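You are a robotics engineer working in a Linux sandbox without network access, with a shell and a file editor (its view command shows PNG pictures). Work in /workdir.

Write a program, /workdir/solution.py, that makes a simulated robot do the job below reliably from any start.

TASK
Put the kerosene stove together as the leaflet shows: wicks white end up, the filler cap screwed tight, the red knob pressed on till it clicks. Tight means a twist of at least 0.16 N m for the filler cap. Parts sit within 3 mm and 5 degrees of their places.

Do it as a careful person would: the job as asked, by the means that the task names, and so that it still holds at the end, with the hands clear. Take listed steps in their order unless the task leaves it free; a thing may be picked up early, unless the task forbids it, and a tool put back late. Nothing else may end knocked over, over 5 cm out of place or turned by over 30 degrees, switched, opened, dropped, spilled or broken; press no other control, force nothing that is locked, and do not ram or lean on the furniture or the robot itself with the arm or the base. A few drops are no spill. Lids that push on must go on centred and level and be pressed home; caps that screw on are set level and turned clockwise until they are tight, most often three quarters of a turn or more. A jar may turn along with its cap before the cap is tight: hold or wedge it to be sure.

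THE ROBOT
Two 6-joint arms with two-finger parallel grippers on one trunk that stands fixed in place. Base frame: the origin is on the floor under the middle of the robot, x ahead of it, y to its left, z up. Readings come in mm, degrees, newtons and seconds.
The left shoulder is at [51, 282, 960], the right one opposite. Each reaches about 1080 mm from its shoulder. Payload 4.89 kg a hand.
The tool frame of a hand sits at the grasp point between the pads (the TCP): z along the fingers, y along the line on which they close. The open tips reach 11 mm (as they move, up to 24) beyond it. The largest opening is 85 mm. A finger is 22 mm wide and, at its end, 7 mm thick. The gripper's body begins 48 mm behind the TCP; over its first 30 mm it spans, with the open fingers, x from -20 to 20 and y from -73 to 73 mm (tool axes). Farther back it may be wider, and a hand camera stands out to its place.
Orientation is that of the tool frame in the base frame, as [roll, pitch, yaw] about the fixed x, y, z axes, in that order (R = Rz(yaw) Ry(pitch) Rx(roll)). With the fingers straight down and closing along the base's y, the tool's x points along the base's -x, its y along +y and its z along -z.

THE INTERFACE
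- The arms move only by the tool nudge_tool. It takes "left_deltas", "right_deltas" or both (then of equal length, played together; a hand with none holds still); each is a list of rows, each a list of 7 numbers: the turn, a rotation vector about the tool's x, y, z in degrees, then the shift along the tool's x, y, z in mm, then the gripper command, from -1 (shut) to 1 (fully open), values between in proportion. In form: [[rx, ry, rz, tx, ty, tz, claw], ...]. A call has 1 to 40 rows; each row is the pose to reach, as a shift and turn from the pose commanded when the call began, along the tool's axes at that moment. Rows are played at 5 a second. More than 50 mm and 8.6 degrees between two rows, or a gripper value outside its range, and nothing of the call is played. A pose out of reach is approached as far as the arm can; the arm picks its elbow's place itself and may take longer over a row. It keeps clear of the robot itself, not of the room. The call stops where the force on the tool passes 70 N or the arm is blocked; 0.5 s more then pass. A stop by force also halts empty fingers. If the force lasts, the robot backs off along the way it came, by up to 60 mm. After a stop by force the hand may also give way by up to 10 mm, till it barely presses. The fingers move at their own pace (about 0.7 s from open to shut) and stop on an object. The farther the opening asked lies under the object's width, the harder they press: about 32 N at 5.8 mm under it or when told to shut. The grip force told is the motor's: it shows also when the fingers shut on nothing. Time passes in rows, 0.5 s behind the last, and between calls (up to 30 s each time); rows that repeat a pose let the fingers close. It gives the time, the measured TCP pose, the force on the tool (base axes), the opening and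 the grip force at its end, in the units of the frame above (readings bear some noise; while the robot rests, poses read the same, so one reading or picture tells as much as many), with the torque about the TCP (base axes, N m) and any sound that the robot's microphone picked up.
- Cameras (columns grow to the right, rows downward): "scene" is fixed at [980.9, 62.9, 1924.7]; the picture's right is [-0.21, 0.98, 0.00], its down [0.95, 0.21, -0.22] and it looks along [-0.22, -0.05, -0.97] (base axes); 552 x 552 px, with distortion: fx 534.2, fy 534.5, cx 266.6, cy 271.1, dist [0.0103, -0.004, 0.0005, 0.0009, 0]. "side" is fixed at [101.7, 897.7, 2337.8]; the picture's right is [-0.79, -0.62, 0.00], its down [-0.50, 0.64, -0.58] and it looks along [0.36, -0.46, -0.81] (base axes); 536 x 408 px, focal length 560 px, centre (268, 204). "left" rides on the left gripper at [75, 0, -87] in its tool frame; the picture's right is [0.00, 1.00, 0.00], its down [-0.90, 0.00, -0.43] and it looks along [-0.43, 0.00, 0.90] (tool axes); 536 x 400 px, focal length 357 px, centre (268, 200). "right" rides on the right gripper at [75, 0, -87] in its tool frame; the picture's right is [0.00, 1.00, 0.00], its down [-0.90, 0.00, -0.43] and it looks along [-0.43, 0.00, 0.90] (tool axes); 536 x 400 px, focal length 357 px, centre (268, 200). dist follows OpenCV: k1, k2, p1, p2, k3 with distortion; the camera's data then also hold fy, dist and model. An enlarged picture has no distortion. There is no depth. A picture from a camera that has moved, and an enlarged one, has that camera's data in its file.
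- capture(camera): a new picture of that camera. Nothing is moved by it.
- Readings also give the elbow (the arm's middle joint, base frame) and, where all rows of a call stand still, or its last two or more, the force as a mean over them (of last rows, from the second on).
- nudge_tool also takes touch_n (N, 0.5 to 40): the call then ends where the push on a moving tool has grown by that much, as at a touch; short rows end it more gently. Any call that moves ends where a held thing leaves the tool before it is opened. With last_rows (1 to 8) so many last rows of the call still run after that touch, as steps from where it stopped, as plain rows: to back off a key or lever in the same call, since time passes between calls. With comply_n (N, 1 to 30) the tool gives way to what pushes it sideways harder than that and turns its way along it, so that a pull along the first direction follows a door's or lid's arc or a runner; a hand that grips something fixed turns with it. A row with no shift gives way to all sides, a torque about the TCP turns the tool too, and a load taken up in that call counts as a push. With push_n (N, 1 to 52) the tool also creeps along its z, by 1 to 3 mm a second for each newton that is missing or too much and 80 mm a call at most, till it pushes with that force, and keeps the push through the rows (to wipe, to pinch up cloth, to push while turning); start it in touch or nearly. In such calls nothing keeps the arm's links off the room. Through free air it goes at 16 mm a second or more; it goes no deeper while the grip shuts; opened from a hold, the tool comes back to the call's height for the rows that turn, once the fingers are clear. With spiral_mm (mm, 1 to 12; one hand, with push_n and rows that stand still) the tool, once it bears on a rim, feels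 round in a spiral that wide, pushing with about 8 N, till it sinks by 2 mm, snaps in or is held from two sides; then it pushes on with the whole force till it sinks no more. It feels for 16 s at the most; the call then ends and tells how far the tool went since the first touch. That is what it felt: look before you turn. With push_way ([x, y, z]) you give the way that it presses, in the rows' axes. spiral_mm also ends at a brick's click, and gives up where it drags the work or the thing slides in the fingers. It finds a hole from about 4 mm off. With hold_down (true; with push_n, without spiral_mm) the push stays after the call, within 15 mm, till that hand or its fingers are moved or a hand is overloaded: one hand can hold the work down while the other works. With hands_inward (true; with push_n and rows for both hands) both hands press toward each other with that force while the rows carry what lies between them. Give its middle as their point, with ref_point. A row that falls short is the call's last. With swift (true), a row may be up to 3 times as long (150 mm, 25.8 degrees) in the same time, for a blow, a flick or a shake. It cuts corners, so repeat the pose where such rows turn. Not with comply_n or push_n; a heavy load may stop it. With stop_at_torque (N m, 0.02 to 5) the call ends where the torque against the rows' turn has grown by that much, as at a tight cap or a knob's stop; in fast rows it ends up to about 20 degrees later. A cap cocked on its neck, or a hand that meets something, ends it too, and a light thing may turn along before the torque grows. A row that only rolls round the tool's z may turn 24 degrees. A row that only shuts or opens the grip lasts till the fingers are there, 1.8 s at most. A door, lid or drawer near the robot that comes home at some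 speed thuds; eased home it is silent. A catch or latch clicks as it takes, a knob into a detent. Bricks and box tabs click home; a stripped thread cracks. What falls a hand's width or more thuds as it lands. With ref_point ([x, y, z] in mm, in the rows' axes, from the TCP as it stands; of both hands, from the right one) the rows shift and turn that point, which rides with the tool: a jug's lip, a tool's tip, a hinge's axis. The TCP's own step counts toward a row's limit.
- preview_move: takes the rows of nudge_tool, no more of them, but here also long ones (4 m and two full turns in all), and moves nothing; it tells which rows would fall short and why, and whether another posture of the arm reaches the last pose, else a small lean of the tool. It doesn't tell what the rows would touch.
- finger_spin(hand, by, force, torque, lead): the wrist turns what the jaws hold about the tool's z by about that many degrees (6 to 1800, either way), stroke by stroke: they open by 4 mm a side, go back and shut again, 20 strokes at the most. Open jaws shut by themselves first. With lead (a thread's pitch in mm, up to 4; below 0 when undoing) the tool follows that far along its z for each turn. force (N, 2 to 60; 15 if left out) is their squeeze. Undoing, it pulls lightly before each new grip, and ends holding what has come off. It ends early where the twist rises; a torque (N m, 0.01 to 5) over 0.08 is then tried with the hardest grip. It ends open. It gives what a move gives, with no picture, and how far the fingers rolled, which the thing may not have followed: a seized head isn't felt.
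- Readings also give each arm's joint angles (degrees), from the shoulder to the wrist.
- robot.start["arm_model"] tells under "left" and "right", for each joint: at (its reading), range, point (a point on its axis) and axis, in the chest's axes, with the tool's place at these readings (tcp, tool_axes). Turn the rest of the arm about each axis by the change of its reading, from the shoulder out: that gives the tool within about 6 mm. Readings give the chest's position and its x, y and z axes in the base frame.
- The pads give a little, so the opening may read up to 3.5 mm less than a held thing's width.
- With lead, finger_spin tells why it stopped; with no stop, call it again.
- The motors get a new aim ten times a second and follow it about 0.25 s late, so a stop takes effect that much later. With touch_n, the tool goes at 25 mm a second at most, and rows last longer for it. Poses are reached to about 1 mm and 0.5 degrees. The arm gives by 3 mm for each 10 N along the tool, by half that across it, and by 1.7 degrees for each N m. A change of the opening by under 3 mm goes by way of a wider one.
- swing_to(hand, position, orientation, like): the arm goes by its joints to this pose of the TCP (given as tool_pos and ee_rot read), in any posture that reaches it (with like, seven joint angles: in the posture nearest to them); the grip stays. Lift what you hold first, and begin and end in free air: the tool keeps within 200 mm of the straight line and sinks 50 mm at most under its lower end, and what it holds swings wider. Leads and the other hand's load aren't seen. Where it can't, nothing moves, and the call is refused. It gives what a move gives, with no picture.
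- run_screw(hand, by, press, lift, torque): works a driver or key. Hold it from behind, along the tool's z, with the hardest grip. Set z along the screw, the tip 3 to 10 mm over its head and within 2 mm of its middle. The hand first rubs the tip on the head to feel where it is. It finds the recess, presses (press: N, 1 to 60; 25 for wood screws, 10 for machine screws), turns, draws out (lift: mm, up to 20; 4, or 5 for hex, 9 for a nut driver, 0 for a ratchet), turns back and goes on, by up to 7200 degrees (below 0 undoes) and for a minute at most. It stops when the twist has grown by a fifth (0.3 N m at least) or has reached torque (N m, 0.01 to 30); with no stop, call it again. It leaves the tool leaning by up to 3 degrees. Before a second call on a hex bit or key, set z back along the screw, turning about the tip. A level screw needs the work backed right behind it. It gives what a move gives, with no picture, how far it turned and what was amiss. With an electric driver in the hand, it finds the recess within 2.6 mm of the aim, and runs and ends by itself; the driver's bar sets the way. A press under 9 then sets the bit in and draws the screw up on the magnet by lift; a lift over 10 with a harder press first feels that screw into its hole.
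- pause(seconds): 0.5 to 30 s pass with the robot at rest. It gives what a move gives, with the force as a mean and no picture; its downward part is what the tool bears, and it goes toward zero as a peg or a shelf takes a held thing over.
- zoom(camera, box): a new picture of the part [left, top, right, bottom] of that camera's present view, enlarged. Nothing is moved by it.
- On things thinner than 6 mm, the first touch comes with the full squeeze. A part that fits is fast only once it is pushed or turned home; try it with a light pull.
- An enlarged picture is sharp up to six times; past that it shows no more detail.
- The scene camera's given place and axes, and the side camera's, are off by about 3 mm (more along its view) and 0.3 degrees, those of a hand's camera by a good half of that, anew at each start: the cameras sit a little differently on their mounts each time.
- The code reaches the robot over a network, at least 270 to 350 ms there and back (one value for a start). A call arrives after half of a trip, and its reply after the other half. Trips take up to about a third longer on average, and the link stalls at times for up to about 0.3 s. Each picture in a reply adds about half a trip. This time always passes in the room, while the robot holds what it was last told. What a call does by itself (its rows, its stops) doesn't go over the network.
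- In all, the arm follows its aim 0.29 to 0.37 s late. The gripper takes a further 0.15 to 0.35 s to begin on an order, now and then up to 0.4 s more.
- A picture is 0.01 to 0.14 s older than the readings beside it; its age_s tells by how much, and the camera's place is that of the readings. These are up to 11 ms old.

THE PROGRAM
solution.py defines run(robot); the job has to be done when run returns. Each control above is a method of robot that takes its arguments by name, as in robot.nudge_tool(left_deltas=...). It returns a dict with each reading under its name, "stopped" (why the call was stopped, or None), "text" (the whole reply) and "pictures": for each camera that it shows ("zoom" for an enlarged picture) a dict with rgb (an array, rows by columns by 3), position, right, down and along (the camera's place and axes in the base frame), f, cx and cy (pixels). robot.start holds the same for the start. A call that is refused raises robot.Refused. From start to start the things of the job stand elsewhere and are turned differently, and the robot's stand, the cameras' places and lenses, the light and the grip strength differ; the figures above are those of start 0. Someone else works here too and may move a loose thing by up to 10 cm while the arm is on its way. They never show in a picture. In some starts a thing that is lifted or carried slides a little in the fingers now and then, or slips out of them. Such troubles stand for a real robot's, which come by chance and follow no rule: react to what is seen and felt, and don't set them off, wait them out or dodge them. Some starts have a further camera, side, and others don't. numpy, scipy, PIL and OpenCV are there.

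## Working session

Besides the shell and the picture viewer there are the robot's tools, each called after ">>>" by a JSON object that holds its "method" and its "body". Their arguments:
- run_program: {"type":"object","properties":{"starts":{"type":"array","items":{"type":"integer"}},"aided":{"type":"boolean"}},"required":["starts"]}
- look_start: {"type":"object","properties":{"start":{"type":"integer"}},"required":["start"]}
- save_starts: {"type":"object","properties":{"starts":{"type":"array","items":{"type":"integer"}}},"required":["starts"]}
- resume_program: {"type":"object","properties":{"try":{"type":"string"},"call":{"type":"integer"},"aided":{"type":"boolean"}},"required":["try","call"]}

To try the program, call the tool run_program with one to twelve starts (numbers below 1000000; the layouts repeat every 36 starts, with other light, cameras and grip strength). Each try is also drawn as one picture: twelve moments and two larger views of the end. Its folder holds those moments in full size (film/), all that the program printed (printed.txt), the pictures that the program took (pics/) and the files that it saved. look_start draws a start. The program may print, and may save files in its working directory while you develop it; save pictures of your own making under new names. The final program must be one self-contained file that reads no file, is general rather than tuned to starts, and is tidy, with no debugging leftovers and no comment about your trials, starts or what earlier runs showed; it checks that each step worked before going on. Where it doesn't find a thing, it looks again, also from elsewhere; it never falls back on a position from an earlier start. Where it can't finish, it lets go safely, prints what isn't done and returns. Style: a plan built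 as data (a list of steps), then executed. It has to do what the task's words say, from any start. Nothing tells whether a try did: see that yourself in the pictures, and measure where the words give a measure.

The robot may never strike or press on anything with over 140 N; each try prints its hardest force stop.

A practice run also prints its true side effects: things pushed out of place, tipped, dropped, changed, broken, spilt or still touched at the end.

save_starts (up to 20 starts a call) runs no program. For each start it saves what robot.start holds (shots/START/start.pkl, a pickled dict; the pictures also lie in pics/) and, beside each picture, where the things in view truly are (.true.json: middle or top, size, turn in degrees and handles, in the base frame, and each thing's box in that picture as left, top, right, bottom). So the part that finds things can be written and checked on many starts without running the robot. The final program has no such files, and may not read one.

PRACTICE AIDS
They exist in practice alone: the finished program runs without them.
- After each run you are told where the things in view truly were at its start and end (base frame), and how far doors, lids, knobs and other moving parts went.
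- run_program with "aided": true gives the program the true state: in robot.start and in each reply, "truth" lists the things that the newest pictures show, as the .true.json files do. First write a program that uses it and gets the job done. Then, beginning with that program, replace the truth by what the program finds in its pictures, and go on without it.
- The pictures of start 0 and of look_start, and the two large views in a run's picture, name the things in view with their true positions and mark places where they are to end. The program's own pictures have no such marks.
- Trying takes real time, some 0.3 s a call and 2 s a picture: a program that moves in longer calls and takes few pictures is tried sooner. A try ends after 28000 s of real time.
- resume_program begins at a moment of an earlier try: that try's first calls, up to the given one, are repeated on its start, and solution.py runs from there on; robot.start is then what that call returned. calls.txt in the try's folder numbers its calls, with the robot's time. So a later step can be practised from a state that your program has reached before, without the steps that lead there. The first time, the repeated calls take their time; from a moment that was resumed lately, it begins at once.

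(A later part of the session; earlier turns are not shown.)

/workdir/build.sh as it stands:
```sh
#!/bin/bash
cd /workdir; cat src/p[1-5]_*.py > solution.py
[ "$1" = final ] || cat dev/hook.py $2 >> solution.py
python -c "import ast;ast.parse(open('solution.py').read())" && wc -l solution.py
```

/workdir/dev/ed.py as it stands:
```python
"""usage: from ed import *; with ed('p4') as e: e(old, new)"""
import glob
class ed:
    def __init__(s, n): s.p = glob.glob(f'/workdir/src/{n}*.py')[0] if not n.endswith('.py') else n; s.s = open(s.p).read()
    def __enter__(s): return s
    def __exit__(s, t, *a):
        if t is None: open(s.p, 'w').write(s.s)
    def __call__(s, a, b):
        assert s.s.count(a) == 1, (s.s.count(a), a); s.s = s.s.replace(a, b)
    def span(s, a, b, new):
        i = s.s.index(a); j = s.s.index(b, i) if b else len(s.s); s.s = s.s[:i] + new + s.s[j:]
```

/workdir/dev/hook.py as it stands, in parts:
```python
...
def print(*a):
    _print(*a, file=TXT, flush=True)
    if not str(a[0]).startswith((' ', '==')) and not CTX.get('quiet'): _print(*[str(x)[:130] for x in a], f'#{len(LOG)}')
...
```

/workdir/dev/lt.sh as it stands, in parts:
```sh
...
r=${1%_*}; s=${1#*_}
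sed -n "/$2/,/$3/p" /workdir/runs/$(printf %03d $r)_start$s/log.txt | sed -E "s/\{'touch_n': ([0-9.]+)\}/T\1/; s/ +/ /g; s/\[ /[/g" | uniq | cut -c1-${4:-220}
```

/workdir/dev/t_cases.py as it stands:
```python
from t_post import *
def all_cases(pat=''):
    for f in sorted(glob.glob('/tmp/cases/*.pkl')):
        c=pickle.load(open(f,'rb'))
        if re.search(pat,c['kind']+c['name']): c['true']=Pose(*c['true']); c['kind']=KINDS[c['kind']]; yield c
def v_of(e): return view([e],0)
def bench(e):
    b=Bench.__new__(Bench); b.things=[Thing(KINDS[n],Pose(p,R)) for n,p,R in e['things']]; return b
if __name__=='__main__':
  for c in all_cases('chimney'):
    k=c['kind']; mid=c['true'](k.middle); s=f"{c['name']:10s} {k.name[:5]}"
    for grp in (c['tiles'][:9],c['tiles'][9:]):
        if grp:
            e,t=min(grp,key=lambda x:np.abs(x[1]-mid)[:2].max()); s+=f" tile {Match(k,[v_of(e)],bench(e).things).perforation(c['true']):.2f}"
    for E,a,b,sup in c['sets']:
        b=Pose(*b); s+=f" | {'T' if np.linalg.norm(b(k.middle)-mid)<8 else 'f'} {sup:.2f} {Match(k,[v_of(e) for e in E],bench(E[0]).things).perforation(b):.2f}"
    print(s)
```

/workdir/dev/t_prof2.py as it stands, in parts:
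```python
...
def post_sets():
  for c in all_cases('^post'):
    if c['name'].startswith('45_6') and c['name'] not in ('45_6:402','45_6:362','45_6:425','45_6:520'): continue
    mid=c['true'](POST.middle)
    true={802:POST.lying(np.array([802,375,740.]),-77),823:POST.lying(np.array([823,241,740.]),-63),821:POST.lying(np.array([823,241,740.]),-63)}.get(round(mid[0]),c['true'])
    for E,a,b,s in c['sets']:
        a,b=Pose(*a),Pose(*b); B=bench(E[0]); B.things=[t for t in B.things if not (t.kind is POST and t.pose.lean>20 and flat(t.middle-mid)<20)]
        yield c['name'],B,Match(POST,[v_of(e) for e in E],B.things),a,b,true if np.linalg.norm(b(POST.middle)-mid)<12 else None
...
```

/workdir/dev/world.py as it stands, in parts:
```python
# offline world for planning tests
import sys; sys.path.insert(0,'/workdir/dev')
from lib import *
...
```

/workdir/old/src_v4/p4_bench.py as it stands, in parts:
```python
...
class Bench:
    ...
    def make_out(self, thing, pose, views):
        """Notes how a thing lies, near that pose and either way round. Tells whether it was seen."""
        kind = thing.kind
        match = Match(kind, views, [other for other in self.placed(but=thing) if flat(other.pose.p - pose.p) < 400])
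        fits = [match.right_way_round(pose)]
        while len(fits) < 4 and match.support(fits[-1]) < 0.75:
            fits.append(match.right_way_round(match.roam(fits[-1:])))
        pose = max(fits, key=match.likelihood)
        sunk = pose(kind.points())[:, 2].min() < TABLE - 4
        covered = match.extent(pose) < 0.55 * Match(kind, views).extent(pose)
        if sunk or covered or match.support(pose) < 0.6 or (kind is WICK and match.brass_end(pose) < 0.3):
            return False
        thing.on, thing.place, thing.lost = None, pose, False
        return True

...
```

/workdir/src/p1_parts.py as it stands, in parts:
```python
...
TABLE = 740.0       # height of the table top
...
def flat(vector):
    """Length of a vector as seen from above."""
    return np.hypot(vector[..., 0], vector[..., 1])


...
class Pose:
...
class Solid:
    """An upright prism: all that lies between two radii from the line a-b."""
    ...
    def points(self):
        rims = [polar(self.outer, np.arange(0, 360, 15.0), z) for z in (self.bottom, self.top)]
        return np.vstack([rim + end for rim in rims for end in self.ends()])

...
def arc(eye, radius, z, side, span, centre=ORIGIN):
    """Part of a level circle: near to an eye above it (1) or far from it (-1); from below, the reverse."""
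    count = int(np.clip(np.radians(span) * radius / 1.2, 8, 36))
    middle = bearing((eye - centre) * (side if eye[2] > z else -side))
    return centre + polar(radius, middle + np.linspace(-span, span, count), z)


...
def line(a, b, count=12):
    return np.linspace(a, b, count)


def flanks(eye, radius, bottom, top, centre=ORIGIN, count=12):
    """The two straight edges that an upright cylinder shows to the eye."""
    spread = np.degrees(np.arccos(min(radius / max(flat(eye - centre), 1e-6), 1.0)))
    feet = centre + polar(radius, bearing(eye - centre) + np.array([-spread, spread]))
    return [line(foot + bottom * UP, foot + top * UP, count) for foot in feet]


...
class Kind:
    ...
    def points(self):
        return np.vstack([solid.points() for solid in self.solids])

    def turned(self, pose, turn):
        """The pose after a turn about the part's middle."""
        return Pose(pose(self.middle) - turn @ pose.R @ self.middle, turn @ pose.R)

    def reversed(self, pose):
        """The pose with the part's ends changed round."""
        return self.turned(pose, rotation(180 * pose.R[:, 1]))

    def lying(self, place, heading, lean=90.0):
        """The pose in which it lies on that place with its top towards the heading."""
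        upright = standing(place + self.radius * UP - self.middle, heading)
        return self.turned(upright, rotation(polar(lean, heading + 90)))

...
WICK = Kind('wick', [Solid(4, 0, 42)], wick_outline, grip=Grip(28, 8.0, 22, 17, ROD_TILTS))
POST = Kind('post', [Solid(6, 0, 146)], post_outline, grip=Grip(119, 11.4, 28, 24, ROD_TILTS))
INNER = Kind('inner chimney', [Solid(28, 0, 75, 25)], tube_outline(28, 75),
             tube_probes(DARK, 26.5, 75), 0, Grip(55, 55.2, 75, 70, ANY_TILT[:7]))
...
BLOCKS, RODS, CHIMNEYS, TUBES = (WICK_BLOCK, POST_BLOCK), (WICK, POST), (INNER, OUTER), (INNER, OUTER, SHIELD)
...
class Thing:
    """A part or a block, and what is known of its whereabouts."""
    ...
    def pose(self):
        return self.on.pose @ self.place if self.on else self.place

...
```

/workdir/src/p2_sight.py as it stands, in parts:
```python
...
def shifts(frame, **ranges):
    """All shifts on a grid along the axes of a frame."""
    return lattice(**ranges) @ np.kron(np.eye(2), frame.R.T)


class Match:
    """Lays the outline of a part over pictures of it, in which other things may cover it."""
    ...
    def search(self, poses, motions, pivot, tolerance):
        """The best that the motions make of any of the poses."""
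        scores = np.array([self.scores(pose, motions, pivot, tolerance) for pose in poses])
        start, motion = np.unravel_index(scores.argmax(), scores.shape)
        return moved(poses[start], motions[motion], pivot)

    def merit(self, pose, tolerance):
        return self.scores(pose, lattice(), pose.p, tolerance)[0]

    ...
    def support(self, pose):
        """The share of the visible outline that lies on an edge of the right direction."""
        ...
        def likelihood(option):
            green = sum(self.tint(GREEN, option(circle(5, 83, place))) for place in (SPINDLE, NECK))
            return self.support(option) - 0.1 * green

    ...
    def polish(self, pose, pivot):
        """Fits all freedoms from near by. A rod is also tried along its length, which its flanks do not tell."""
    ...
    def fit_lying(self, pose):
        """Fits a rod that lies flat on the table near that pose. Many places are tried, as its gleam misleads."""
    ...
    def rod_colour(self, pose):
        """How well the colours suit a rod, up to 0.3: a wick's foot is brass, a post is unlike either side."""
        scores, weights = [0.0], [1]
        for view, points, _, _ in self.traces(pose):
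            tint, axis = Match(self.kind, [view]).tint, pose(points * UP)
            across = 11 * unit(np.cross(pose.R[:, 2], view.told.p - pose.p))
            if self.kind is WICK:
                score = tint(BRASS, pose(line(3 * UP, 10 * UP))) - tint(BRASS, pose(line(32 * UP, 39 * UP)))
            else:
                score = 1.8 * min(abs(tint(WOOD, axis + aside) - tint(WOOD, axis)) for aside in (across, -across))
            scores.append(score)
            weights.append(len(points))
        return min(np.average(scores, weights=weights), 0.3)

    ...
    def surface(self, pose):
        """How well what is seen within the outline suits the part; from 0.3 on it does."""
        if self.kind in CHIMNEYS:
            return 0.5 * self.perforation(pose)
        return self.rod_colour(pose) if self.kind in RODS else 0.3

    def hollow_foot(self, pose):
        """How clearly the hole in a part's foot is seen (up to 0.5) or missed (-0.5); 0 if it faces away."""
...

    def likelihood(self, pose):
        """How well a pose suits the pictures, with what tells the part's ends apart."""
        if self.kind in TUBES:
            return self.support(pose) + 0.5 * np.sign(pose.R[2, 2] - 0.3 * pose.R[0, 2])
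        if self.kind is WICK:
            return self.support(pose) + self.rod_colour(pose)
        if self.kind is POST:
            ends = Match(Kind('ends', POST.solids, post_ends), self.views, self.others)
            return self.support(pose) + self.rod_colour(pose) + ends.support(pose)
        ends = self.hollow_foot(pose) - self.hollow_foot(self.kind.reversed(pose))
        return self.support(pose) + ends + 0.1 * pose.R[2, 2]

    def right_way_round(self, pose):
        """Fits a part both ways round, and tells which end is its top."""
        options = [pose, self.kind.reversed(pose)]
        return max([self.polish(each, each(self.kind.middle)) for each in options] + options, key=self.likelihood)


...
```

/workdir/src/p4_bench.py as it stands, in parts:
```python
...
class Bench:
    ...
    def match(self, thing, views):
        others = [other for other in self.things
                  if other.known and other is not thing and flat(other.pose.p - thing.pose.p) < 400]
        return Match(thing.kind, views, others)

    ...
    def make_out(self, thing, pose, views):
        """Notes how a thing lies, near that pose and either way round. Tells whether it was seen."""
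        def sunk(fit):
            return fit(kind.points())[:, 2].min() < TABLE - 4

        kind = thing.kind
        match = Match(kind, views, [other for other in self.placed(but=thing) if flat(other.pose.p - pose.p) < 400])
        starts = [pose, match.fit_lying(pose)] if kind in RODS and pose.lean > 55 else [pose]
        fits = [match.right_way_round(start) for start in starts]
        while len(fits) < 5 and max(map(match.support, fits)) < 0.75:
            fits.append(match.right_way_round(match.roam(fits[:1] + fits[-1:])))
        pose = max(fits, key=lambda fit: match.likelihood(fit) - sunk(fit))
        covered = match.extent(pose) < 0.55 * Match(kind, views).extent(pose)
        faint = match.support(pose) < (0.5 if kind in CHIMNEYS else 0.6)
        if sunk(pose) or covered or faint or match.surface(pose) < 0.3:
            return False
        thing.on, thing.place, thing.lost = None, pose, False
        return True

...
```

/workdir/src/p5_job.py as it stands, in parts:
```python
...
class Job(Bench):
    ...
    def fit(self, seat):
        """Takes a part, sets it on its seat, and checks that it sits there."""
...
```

```bash
cd /workdir && cat > dev/t_mo.py <<'E'
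from t_cases import *
import time
for c in all_cases(sys.argv[1]):
    k=c['kind']; mid=c['true'](k.middle); out=f"{c['name']:11s} {k.name[:6]:6s}"
    true=c['true']
    if k is POST: true={802:POST.lying(np.array([802,375,740.]),-77),823:POST.lying(np.array([823,241,740.]),-63),821:POST.lying(np.array([823,241,740.]),-63)}.get(round(mid[0]),true); mid=true(k.middle)
    for E,a,b,s in c['sets']:
        a,b=Pose(*a),Pose(*b); B=bench(E[0]); B.things=[t for t in B.things if not (t.kind is k and t.pose.lean>20 and flat(t.middle-mid)<20)]
        T=np.linalg.norm(b(k.middle)-mid)<12; t=Thing(k); B.things.append(t)
        for start in ([b,a] if T and k is POST else [b]):
            t.lost=True
            ok=B.make_out(t,start,[v_of(e) for e in E])
            out+=f" |{'T' if T else 'f'}"+(f" {(t.middle-mid).round(1)} {np.degrees(np.arccos(np.clip(t.pose.R[:,2]@true.R[:,2],-1,1))):.0f}" if ok else ' MISS' if T else '')
    print(out,flush=True)
E
python - <<'E'
import sys; sys.path.insert(0,'/workdir/dev')
from ed import *
with ed('p2') as e:
    e('''"""How well the colours suit a rod, up to 0.3: a wick's foot is brass, a post is unlike either side."""''','''"""How well the colours suit a rod: a wick's foot is brass, a post's middle is unlike either side."""''')
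    e("return min(np.average(scores, weights=weights), 0.3)","return min(np.average(scores, weights=weights), 0.3 if self.kind is WICK else 0.8)")
    e("return self.rod_colour(pose) if self.kind in RODS else 0.3","return min(self.rod_colour(pose), 0.3) if self.kind in RODS else 0.3")
    e('''        if self.kind in TUBES:
            return self.support(pose) + 0.5 * np.sign(pose.R[2, 2] - 0.3 * pose.R[0, 2])
        if self.kind is WICK:
            return self.support(pose) + self.rod_colour(pose)
        if self.kind is POST:
            ends = Match(Kind('ends', POST.solids, post_ends), self.views, self.others)
            return self.support(pose) + self.rod_colour(pose) + ends.support(pose)
        ends = self.hollow_foot(pose) - self.hollow_foot(self.kind.reversed(pose))
        return self.support(pose) + ends + 0.1 * pose.R[2, 2]
''','''        score = self.support(pose) - self.kind.sunk(pose)
        if self.kind in TUBES:
            return score + 0.5 * np.sign(pose.R[2, 2] - 0.3 * pose.R[0, 2])
        if self.kind is WICK:
            return score + self.rod_colour(pose)
        if self.kind is POST:
            ends = Match(Kind('ends', POST.solids, post_ends), self.views, self.others)
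            return score + self.rod_colour(pose) + ends.support(pose)
        return score + self.hollow_foot(pose) - self.hollow_foot(self.kind.reversed(pose)) + 0.1 * pose.R[2, 2]
''')
with ed('p1') as e:
    e('''    def turned(self, pose, turn):''','''    def sunk(self, pose):
        """Whether it would reach into the table in that pose."""
        return bool(pose(self.points())[:, 2].min() < TABLE - 4)

    def turned(self, pose, turn):''')
with ed('p4') as e:
    e('''        def sunk(fit):
            return fit(kind.points())[:, 2].min() < TABLE - 4

''','')
    e("pose = max(fits, key=lambda fit: match.likelihood(fit) - sunk(fit))","pose = max(fits, key=match.likelihood)")
    e("if sunk(pose) or covered","if kind.sunk(pose) or covered")
E
cd dev; export OMP_NUM_THREADS=1; (time python t_mo.py '^post' > /tmp/a.txt) 2>&1 | grep real & python t_mo.py '^(?!post)' > /tmp/b.txt; wait; cat /tmp/a.txt /tmp/b.txt | cut -c1-200
```

```text
real	5m0.991s
45_3:184    post   |f |f |T [-0.1  0.2  0.7] 1 |T MISS
45_6:362    post   |T [ 0.4 -0.   0.6] 1 |T MISS |f |f |T [ 0.2 -0.1  1. ] 0 |T MISS
45_6:402    post   |T [ 0.3 -0.3  2.7] 2 |T MISS
45_6:425    post   |f [-20.8 133.5   3.1] 14 |T [ 0.1 -0.1  0.9] 0 |T [-2.2 -1.5 -0.3] 3
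45_6:451    post   |T [ 0.  -0.2  3.3] 2 |T MISS
45_6:474    post   |T [ 0.2 -0.6  2. ] 1 |T MISS
45_6:497    post   |T [ 0.4 -0.3  2.2] 1 |T MISS
45_6:520    post   |T [0.  0.9 0.9] 180 |T MISS
45_6:545    post   |T [ 0.2 -0.2  0.8] 0 |T [ 0.2 -0.2  0.8] 0
45_6:570    post   |T [ 0.2 -0.1  0.8] 0 |T [ 0.2 -0.1  0.8] 0
45_6:595    post   |T [ 0.1 -0.2  1.3] 0 |T MISS
45_6:620    post   |T [-0.  -0.2  1.1] 0 |T MISS
49_273:163  post   |T [ 0.9 -1.1 -0.6] 2 |T [ 0.2 -0.3  0.8] 0 |f |f |f |T [ 0.3 -0.3  0.3] 0 |T MISS |f |f |f |f |f |f |f |f |f |f |f |f |f |f |f
45_12:113   wick   |T [-0. -0. -0.] 0
45_12:52    wick   |T [-0. -0.  0.] 0
45_6:211    wick   |T [-0. -0.  0.] 0
45_9:86     wick   |T [0. 0. 0.] 0
46_252:73   wick   |f |f |f |f |f |f |f
46_254:113  inner  |f |f |f |T [0. 0. 0.] 0
46_255:165  inner  |T [ 0.  0. -0.] 0
46_255:196  inner  |T [ 0. -0.  0.] 0
46_255:86   wick   |T [0. 0. 0.] 0
47_10:49    outer  |T [0. 0. 0.] 0
47_14:131   inner  |T [0. 0. 0.] 0
47_14:179   inner  |T [0. 0. 0.] 0
47_14:214   outer  |T [0. 0. 0.] 0
47_14:38    outer  |f |f |T [-0.  0.  0.] 0
47_14:79    inner  |f |T [ 0.  0. -0.] 0
47_16:100   inner  |f |f |T [ 0. -0. -0.] 0
47_16:150   outer  |T [0. 0. 0.] 0
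47_16:176   outer  |T [0. 0. 0.] 0
47_16:236   inner  |f |f |f |f |f |f |f
47_16:54    outer  |T [ 0.  0. -0.] 0
47_1:53     outer  |T [ 0.  0. -0.] 0
47_2:101    inner  |T [-0.  0.  0.] 0
47_2:188    inner  |T [0. 0. 0.] 0
47_2:224    inner  |T [0. 0. 0.] 0
47_2:284    outer  |T [-0.1  0.1 -0.2] 1 |f |f |T [ 0.  0. -0.] 0
47_2:39     outer  |T [0. 0. 0.] 0
47_5:105    inner  |T [0. 0. 0.] 0
47_5:138    inner  |T [0. 0. 0.] 0
47_5:172    inner  |T [0. 0. 0.] 0
47_5:204    outer  |T [0. 0. 0.] 0
47_5:276    inner  |f |f |T [0. 0. 0.] 0
47_5:316    inner  |T [-0. -0.  0.] 0
47_5:354    outer  |T [ 0. -0. -0.] 0
47_5:39     outer  |T [0. 0. 0.] 0
```

```bash
cd /workdir/dev && cat > t_ends.py <<'E'
from t_prof2 import *
def ends2(eye):
    point = [line(low[0], high[0], 6) for low, high in zip(flanks(eye, 3.6, 140, 141), flanks(eye, 1.2, 145, 146))]
    return [arc(eye, 5.8, 135.3, np.sign(eye[2]-135.3), 70), arc(eye, 5.2, 0.0, 1, 55), *point]
K=[Kind('e',POST.solids,post_ends),Kind('e',[Solid(6,0,135)],post_ends),Kind('e',[Solid(6,0,135)],ends2)]
for name,B,m,a,b,P in post_sets():
    if P is None: continue
    out=name
    for k in K:
        E=Match(k,m.views,m.others); r=[]
        for Q in (P,POST.reversed(P)):
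            Q1=m.polish(Q,Q(POST.middle)); Q2=E.search([Q],shifts(Q,x=(1.5,.5),y=(1.5,.5),z=(14,.5)),Q.p,0.4)
            r.append([max(E.support(Q),E.support(Q1)),E.support(Q2),E.merit(Q2,.4)])
        out+=f'  {np.array(r[0])} vs {np.array(r[1])}'
    print(out)
E
OMP_NUM_THREADS=1 python t_ends.py
```

```text
45_3:184  [0.45 0.32 0.4 ] vs [ 0.08  0.08 -0.02]  [0.44 0.4  0.45] vs [0.11 0.09 0.07]  [0.43 0.21 0.44] vs [0.12 0.08 0.1 ]
45_6:362  [0.47 0.27 0.48] vs [0.21 0.05 0.12]  [0.55 0.52 0.53] vs [0.12 0.1  0.1 ]  [0.57 0.44 0.55] vs [0.13 0.12 0.11]
45_6:362  [0.5  0.5  0.51] vs [0.11 0.03 0.19]  [0.57 0.5  0.59] vs [0.09 0.07 0.11]  [0.54 0.42 0.6 ] vs [0.1  0.08 0.13]
45_6:402  [0.18 0.16 0.24] vs [0.21 0.08 0.1 ]  [0.34 0.32 0.34] vs [0.17 0.14 0.18]  [0.35 0.44 0.4 ] vs [0.15 0.15 0.18]
45_6:425  [0.47 0.5  0.58] vs [0.16 0.18 0.16]  [0.58 0.45 0.62] vs [0.1  0.1  0.11]  [0.57 0.5  0.61] vs [0.08 0.1  0.13]
45_6:520  [0.25 0.22 0.13] vs [0.29 0.11 0.18]  [0.4  0.48 0.33] vs [0.21 0.17 0.19]  [0.4 0.4 0.4] vs [0.19 0.15 0.14]
49_273:163  [0.77 0.7  0.67] vs [0.17 0.17 0.28]  [0.78 0.63 0.67] vs [0.12 0.12 0.21]  [0.7  0.63 0.66] vs [0.11 0.12 0.18]
49_273:163  [0.73 0.53 0.66] vs [0.2  0.22 0.32]  [0.67 0.56 0.65] vs [0.15 0.17 0.23]  [0.63 0.58 0.63] vs [0.14 0.14 0.2 ]
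```

```bash
cd /workdir && python - <<'E'
import sys; sys.path.insert(0,'/workdir/dev')
from ed import *
with ed('p2') as e:
    e('''            ends = Match(Kind('ends', POST.solids, post_ends), self.views, self.others)
            return score + self.rod_colour(pose) + ends.support(pose)''','''            return score + self.rod_colour(pose) + 2 * Match(POST_ENDS, self.views, self.others).support(pose)''')
with ed('p1') as e:
    e('''INNER = Kind('inner chimney',''','''POST_ENDS = Kind('ends of a post', [Solid(6, 0, 135)], post_ends)
INNER = Kind('inner chimney',''')
E
sed -i 's/for start in (\[b,a\] if T and k is POST else \[b\])/for start in ([b,k.reversed(b).shifted(np.array([3,4,2.]))] if T and k is POST else [b])/' dev/t_mo.py
cd dev; export OMP_NUM_THREADS=1; python t_mo.py '^post45_6:[345]' > /tmp/a.txt & python t_mo.py '^post(45_3|49|45_6:6)' > /tmp/b.txt; wait; cat /tmp/a.txt /tmp/b.txt | cut -c1-200; cd ..; cat dev/inject.py dev/lay.py; grep -n "slipped" -B3 runs/049_start27[34]/log.txt | cut -c1-200
```

```text
45_6:362    post   |T [ 0.4 -0.   0.6] 1 |T [ 1.2  0.3 -0.7] 1 |f |f |T [ 0.2 -0.1  1. ] 0 |T [ 0.2 -0.1  1. ] 0
45_6:402    post   |T [ 0.3 -0.3  2.7] 2 |T [ 0.4 -0.5  2.7] 1
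45_6:425    post   |f [-20.5 133.9   0. ] 14 |T [ 0.1 -0.1  0.9] 0 |T [ 0.1 -0.1  0.9] 0
45_6:451    post   |T [ 0.  -0.2  3.3] 2 |T [ 0.1 -0.3  3.4] 2
45_6:474    post   |T [ 0.2 -0.6  2. ] 1 |T [ 0.2 -0.4  2. ] 2
45_6:497    post   |T [ 0.4 -0.3  2.2] 1 |T [ 0.4 -0.2  1.8] 1
45_6:520    post   |T [ 0.  -0.2  1.4] 1 |T [-0.5  2.7  1.1] 0
45_6:545    post   |T [ 0.2 -0.2  0.8] 0 |T [ 0.2 -0.2  0.8] 0
45_6:570    post   |T [ 0.2 -0.1  0.8] 0 |T [ 0.2 -0.1  0.9] 0
45_6:595    post   |T [ 0.1 -0.2  1.3] 0 |T [ 0.2 -0.2  1.2] 0
45_3:184    post   |f |f |T [-0.1  0.2  0.7] 1 |T [-0.1  0.1  0.4] 1
45_6:620    post   |T [-0.  -0.2  1.1] 0 |T [0.3 0.5 0.1] 2
49_273:163  post   |T MISS |T [ 0.7 -0.9 -0. ] 2 |f |f |f |T [ 0.3 -0.3  0.3] 0 |T [ 2.3 -0.5  1.5] 2 |f |f |f |f |f |f |f |f |f |f |f |f |f |f |f

CTX['dump'] = True
CHANCE = {'wick': 0.3, 'post': 0.3}
def _run(robot):
    job = Job(robot); rng = np.random.default_rng(int(abs(robot.start['left_tool_pos'][0]) * 10) + SEED); done = set(); inner = robot.r; mode = {}
    CTX['quiet'] = True
    class Dropper:
        def __getattr__(self, name): return getattr(inner, name)
        def nudge_tool(self, **k):
            for arm in job.arms:
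                rows = k.get(arm.name + '_deltas'); t = arm.load
                if not (rows and t and t.seat) or t in done: continue
                way = arm.aim.R @ rows[-1][3:6]
                if mode.setdefault(t, rng.random() < 0.75) and way[2] > 50 or flat(way) > 60:
                    done.add(t)
                    if rng.random() < CHANCE.get(t.kind.name, 0.45):
                        n = int(rng.integers(0, min(len(rows), 4))); wide = (t.kind.grip.width + 4) / 42.5 - 1
                        rows = rows[:n + 3] + [rows[min(n + 2, len(rows) - 1)]] * 3
                        rows = [r[:6] + [wide if i >= n else -1.0] for i, r in enumerate(rows)]
                        rows = (rows + [rows[-1][:6] + [-1.0]] * 5)[:40]
                        rep = dict(inner.nudge_tool(**{arm.name + '_deltas': rows})); print('DROP', t.kind.name, f'row {n}')
                        return rep
            return inner.nudge_tool(**k)
    robot.r = Dropper(); ok = bad = 0
    for index, step in enumerate(PLAN):
        if job.attempt(step): ok += 1; continue
        print('FAILED', step.title); _print('FAILED', step.title); bad += 1
        job.give_up()
        for t in job.things[1:]:
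            if t.lost: job.things.remove(t)
        if index < 3 or job.tank.lost or bad > 1: break
    _print('steps', ok, 'failed', bad)
SEED = 0

CTX['dump'] = True
def _run(robot):
    job = Job(robot); rng = np.random.default_rng(int(abs(robot.start['left_tool_pos'][0]) * 10))
    for step in PLAN[:3]: job.attempt(step)
    def room_of(t, pose):
        pts = pose(np.vstack([circle(t.kind.radius, z)[::2] for z in np.linspace(0, t.kind.height, 6)]))
        return min(np.max([from_line(q, *s.ends()) - s.outer, q[:, 2] - s.top], 0).min() for o in job.placed(but=t) for s in o.kind.solids for q in [o.pose.inverse()(pts)])
    def goals(t, home):
        for _ in range(300):
            pose = t.kind.lying(home.p + rng.random() * (job.tank.pose.p - home.p) + [*rng.normal(0, 40, 2), 0], rng.uniform(0, 360))
            if 1 < room_of(t, pose) < (25 if t.kind is INNER else 150) and pose(t.kind.middle)[0] > job.edge + 90: yield pose
    for n, kind in enumerate((OUTER, INNER, OUTER, INNER, INNER, OUTER)):
        t = next(t for t in job.things if t.kind is kind); home = on_table(t.pose)
        step = next(s for s in PLAN if s.arguments and s.arguments[0].kind is kind)
        def lay(job):
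            if t.stands and not job.shift(t, goals(t, home)): print('cannot lay')
        def lose(job):
            t.lost = True; t.source = None; job.survey()
        def stand_up(job):
            job.put(job.pick(step.arguments[0]), None, job.better_poses(Thing(kind, home))[0])
        if not all(job.attempt(s) for s in (Step(f'lay {kind.name}', lay), Step('lose', lose), step if n > 3 else Step(f'stand {kind.name}', stand_up))):
            print('FAILED', n); job.give_up(); return
    job.clear_hands()
runs/049_start273/log.txt-607-   343r t783 n2 [ 878.5 -335.6  855.5] F[-0.4 -0.2  3. ] g3.3/22  
runs/049_start273/log.txt-608-  GRASP heat shield right head -0 tilt 0 gap 3.3 hold [ -0.5  74.  115.8]
runs/049_start273/log.txt-609-   344r t785 n6 [ 878.5 -335.6  887.3] F[0.3 0.  0.1] g0.2/20 {'touch_n': 12} 
runs/049_start273/log.txt:610:set the heat shield on: the heat shield slipped out of the fingers
--
runs/049_start273/log.txt-702-   409l t915 n6 [651.1 333.7 917.2] F[ 0.5  0.1 -1.2] g11.4/26 {'touch_n': 12} 
runs/049_start273/log.txt-703-   410l t918 n7 [ 650.9  333.2 1114.7] F[ 0.7 -0.4 -1.4] g11.4/26  
runs/049_start273/log.txt-704-   411l t921 n19 [ 790.4   75.9 1116.9] F[0.2 1.1 1. ] g0.1/21  heard: thud | stopped in row 13 (left hand): the held thing left the tool; the commanded pose is now the m
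runs/049_start273/log.txt:705:put post 2 in: the post slipped out of the fingers
--
runs/049_start274/log.txt-211-   102r t304 n6 [ 698.8 -123.5  830.8] F[ 0.   0.1 -0.1] g7.6/35 {'touch_n': 12} 
runs/049_start274/log.txt-212-   103l t308 n18 [ 399.8  328.2 1040.3] F[ 0.8  0.1 -0.7] g62.8/0  
runs/049_start274/log.txt-213-   104r t310 n3 [ 700.9 -124.6  916.7] F[0.6 0.5 0.3] g0.0/26  
runs/049_start274/log.txt:214:put wick 1 in: the wick slipped out of the fingers
--
runs/049_start274/log.txt-275-   150r t391 n6 [ 689.1 -158.8  829.1] F[-0.1  0.6 -0.1] g7.6/34 {'touch_n': 12} 
runs/049_start274/log.txt-276-   151r t393 n4 [ 687.8 -157.9  933.7] F[ 0.3 -0.3 -0.7] g7.6/34  
runs/049_start274/log.txt-277-   152r t396 n9 [760.8  26.  933.5] F[-0.2  0.4 -1.2] g0.0/27  stopped in row 9 (right hand): the held thing left the tool; the commanded pose is now the measured one
runs/049_start274/log.txt:278:put wick 2 in: the wick slipped out of the fingers
```

```bash
cd /workdir/dev && cat > t_pd.py <<'E'
from t_prof2 import *
for n,(name,B,m,a,b,P) in enumerate(post_sets()):
    if n%2!=int(sys.argv[1]): continue
    fits=[m.right_way_round(s) for s in ([b,m.fit_lying(b)] if b.lean>55 else [b])]
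    print(name,'T' if P else 'f',*[np.array([m.support(f),m.rod_colour(f),Match(POST_ENDS,m.views,m.others).support(f),f.lean,f(POST.middle)[2]]) for f in fits])
E
export OMP_NUM_THREADS=1; python t_pd.py 0 > /tmp/a.txt & python t_pd.py 1 > /tmp/b.txt; wait; cat /tmp/a.txt /tmp/b.txt | sed -E 's/ +/ /g' | sort -k2,2
```

```text
45_3:184 T [ 0.86 0.66 0.44 91.05 745.21] [ 0.84 0.65 0.48 90.13 745.92]
45_6:362 T [ 0.67 0.37 0.16 90.19 744.32] [ 0.88 0.7 0.52 89.9 746.65]
45_6:362 T [ 0.85 0.68 0.59 90.04 746.97] [ 0.84 0.67 0.53 90.1 746.97]
45_6:402 T [ 0.75 0.59 0.39 88.5 748.71] [ 0.75 0.59 0.35 88.69 748.66]
45_6:425 T [ 0.62 0.3 0.28 88.21 746.78] [ 0.86 0.7 0.6 90.21 746.87]
45_6:520 T [ 0.72 0.5 0.43 89.24 747.41] [ 0.7 0.51 0.4 89.57 747.05]
49_273:163 T [ 0.74 0.25 0.26 90.81 747.35] [ 0.66 0.46 0.61 90.42 746.3 ]
49_273:163 T [ 0.78 0.32 0.19 91.27 747.38] [ 0.59 0.47 0.52 90. 746. ]
45_3:184 f [ 0.8 0.05 0.55 99.27 753.46] [ 0.49 0.29 0.15 90. 746. ]
45_3:184 f [ 0.8 0.05 0.8 95.89 760.81] [ 0.8 0.01 0. 90. 746. ]
45_6:362 f [ 0.15 0.05 0.09 90.81 744.71] [ 0.18 0.12 0.02 90. 746. ]
45_6:362 f [ 0.88 0.04 0.62 89.45 767.75] [ 0.7 0.16 0.2 89.29 748.71]
45_6:425 f [ 0.72 0.29 0.27 93.9 750.43] [ 0.73 0.59 0.39 90. 746. ]
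49_273:163 f [ 0.07 0.14 0.11 8.53 828.72] [ 0.12 0. 0.1 90. 746. ]
49_273:163 f [ 0.23 0.01 0.09 90. 746. ] [ 0.21 0.01 0.05 90. 746. ]
49_273:163 f [ 0.27 0.01 0.05 90.58 747.89] [ 0.24 0. 0.06 90. 746. ]
49_273:163 f [ 0.29 0.2 0.23 92.74 748.88] [ 0.25 0.27 0.12 90. 746. ]
49_273:163 f [ 0.31 0.3 0.09 154.58 738.56] [ 0.07 0.01 0. 89.84 744.31]
49_273:163 f [ 0.33 0.8 0.26 2.95 892.3 ]
49_273:163 f [ 0.35 0.28 0.03 137.28 729.97] [ 0.27 0.01 0.06 90.66 746.46]
49_273:163 f [ 0.37 0.06 0.45 163.28 804.38] [ 0. 0.08 0. 90. 746. ]
49_273:163 f [ 0.38 0.2 0.15 93.33 750.84] [ 0.39 0.21 0.15 93.09 750.08]
49_273:163 f [ 0.38 0.56 0.08 11.95 726.92] [ 0. 0.02 0. 90. 746. ]
49_273:163 f [ 0.41 0.41 0.11 90. 746. ] [ 0.18 0.5 0.2 90. 746. ]
49_273:163 f [ 0.48 0.01 0.2 90.32 742.45] [ 0.49 0.02 0.2 90. 746. ]
49_273:163 f [ 0.49 0.04 0.22 101. 738.56] [ 0.44 0.02 0. 90. 746. ]
49_273:163 f [ 0.52 0. 0.26 73.94 765.97] [ 0.39 0.01 0.24 89.58 746.65]
49_273:163 f [ 0.65 0.04 0.67 95.37 755.37] [ 0.71 0.16 0.19 87.43 755.38]
49_273:163 f [ 0.66 0.15 0.25 89.22 744.38] [ 0.69 0.17 0.24 90. 746. ]
49_273:163 f [ 0.71 0.17 0.15 89.97 768.12] [ 0.95 0.22 0. 90.22 742.34]
49_273:163 f [ 0.85 0.08 0.57 89.47 753.94] [ 0.59 0.33 0.15 90. 746. ]
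```

```bash
cd /workdir && python - <<'E'
import sys; sys.path.insert(0,'/workdir/dev')
from ed import *
with ed('p2') as e:
    e('''        if self.kind is WICK:
            return score + self.rod_colour(pose)
        if self.kind is POST:
            return score + self.rod_colour(pose) + 2 * Match(POST_ENDS, self.views, self.others).support(pose)
''','''        if self.kind in RODS:
            return score + self.rod_colour(pose) + 2 * self.point_and_foot(pose)
''')
    e('''    def likelihood(self, pose):''','''    def point_and_foot(self, pose):
        """How clearly the two ends of a post are seen, up to 1."""
        return Match(POST_ENDS, self.views, self.others).support(pose) if self.kind is POST else 0

    def likelihood(self, pose):''')
with ed('p4') as e:
    e("faint = match.support(pose) < (","faint = match.support(pose) + 0.3 * match.point_and_foot(pose) < (")
E
grep -h "slipped out" -B1 runs/0{23,24,25,29,30,32,38,42,46,48,49}_start*/log.txt | grep -v "^--" | paste - - | sed -E 's/ +/ /g; s/F\[[^]]*\]//; s/the held thing.*measured one//; s/slipped out.*//' | awk '{$1="";$2="";print}' | sed -E "s/\{'touch_n': ([0-9.]+)\}/T\1/; s/\((left|right) hand\)//; s/(put|set|screw|press|lay) [a-z0-9 ]*: the//" | cut -c1-100 | tail -50
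```

```text
  n4 [ 660.6 -215.8 932.9] g0.1/24  wick
  n13 [ 749.2 -111.9 934.1] g0.1/24 heard: thud | stopped in row 8 :  wick
  n6 [ 782.7 -258.3 970.1] g0.0/22 stopped in row 6 :  flame spreader
  n6 [ 946.9 -400.3 874.6] g0.0/24 T12  outer chimney
  n4 [ 706. -268.9 931.5] g0.0/29  wick
  n6 [791.9 378. 796.4] g0.0/27 T12 stopped in row 6 :  pan support
  n6 [791.6 375.8 796. ] g0.0/26 T12 stopped in row 6 :  pan support
  n6 [ 823. -468.1 872.1] g0.2/20 stopped in row 2 :  outer chimney
  n4 [ 823.3 -274.1 953.5] g0.0/31 heard: thud | stopped in row 4 :  inner chimney
  n6 [673.9 311.8 918.5] g0.0/32 T12 stopped in row 6 :  post
  n4 [ 787.8 -221.5 932.9] g0.0/30  wick
  n6 [ 655. -343.5 801.5] g0.0/16 T12 stopped in row 6 :  red knob
  n6 [ 780.4 -466.5 845.6] g0.0/21 T12 stopped in row 6 :  inner chimney
  n6 [ 954.7 -485.2 1025.4] g0.0/28 heard: thud | stopped in row 6 :  outer chimney
  n5 [673.1 9.7 933.5] g0.0/21 heard: thud  filler cap
  n4 [ 776.9 -138.8 932.5] g0.0/2 heard: thud  wick
  n10 [ 806.4 -110.8 935.2] g0.0/25 heard: thud | stopped in row 9 :  wick
  n7 [871.6 487.3 998. ] g0.0/31 heard: thud | stopped in row 7 :  pan support
  n13 [ 796.6 -201.4 934.4] g0.0/24 heard: thud | stopped in row 8 :  wick
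  n9 [ 717.5 -199. 932. ] g0.0/23 heard: thud | stopped in row 2 :  wick
  n6 [ 954.9 -505.7 873.6] g0.0/24 T12 stopped in row 6 :  outer chimney
  n6 [ 973.3 -311.7 1050.9] g0.0/25 stopped in row 6 :  heat shield
  n4 [ 716. -198. 933.4] g0.0/22 stopped in row 4 :  wick
  n4 [ 717.3 -203.4 827.8] g0.2/21 stopped in row 1 :  wick
  n4 [ 720.5 -236.3 932.6] g0.1/18 heard: thud  wick
  n7 [923. 329.9 942.6] g0.0/31 stopped in row 7 :  pan support
  n5 [670.9 9. 798.7] g0.0/32 stopped in row 1 :  filler cap
  n9 [920.2 -26.6 874.5] g9.9/4 stopped in row 9 : bring the tank within reach: the tank
  n4 [ 650.7 -288.1 934.3] g0.0/18  wick
  n17 [822.7 -24.2 955. ] g1.8/2 stopped in row 17 :  inner chimney
  n4 [ 726.3 -484.8 892.2] g0.2/30  red knob
  n4 [ 683.8 -395. 932.9] g0.0/29 heard: thud  wick
  n4 [ 724.2 -361.2 933.6] g0.0/31 stopped in row 4 :  wick
  n21 [ 812.6 -262.1 954.3] g0.0/30 heard: thud | stopped in row 14 :  inner chimney
  n37 [ 818.3 -112.2 958.7] g0.0/8 stopped in row 28 :  inner chimney
  n16 [843.9 294. 999.5] g8.4/2 heard: thud | stopped in row 8 :  pan support
  n7 [ 872.2 387.7 1000.9] g0.3/32 heard: thud | stopped in row 7 :  pan support
  n10 [ 732. -114.6 933.9] g0.0/16 heard: thud | stopped in row 7 :  wick
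  n14 [ 797.4 -221.2 954.9] g0.1/18 heard: thud | stopped in row 7 :  inner chimney
  n6 [674.6 434.1 919.2] g0.0/18 T12  post
  n11 [ 834.9 -125.7 966.2] g0.0/26 heard: thud | stopped in row 8 :  flame spreader
  n6 [1042.8 -507.1 1026.2] g0.0/26 heard: thud  outer chimney
  n6 [ 731.2 -373.4 800.9] g0.0/35 T12 stopped in row 6 :  red knob
  n6 [668.4 383.6 917.5] g0.0/24 T12 stopped in row 6 :  post
  n6 [ 909.3 -406.5 965.4] g0.1/32 stopped in row 6 :  flame spreader
  n6 [ 878.5 -335.6 887.3] g0.2/20 T12  heat shield
  n19 [ 790.4 75.9 1116.9] g0.1/21 heard: thud | stopped in row 13 :  post
  n3 [ 700.9 -124.6 916.7] g0.0/26  wick
  n9 [760.8 26. 933.5] g0.0/27 stopped in row 9 :  wick
  n2 [777.2 -10.9 858.6] g0.0/20  filler cap
```

```bash
cd /workdir && sed -e 's/rng.random() < 0.75) and/rng.random() < 0.25) and/; s/rng.integers(0, min(len(rows), 4))/rng.integers(0, min(len(rows), 28))/; s/SEED = 0/SEED = 11/' -e "s/CHANCE = .*/CHANCE = {'wick': 0.2, 'post': 0.4}/; s/t.kind.name, 0.45):/t.kind.name, 0.25) and time.time() - T0 < 1500:/" -e 's/or bad > 1: break/or bad > 1 or time.time() - T0 > 1500: break/' dev/inject.py > dev/inject2.py && ./build.sh dev dev/inject2.py
```

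```text
2288 solution.py
```

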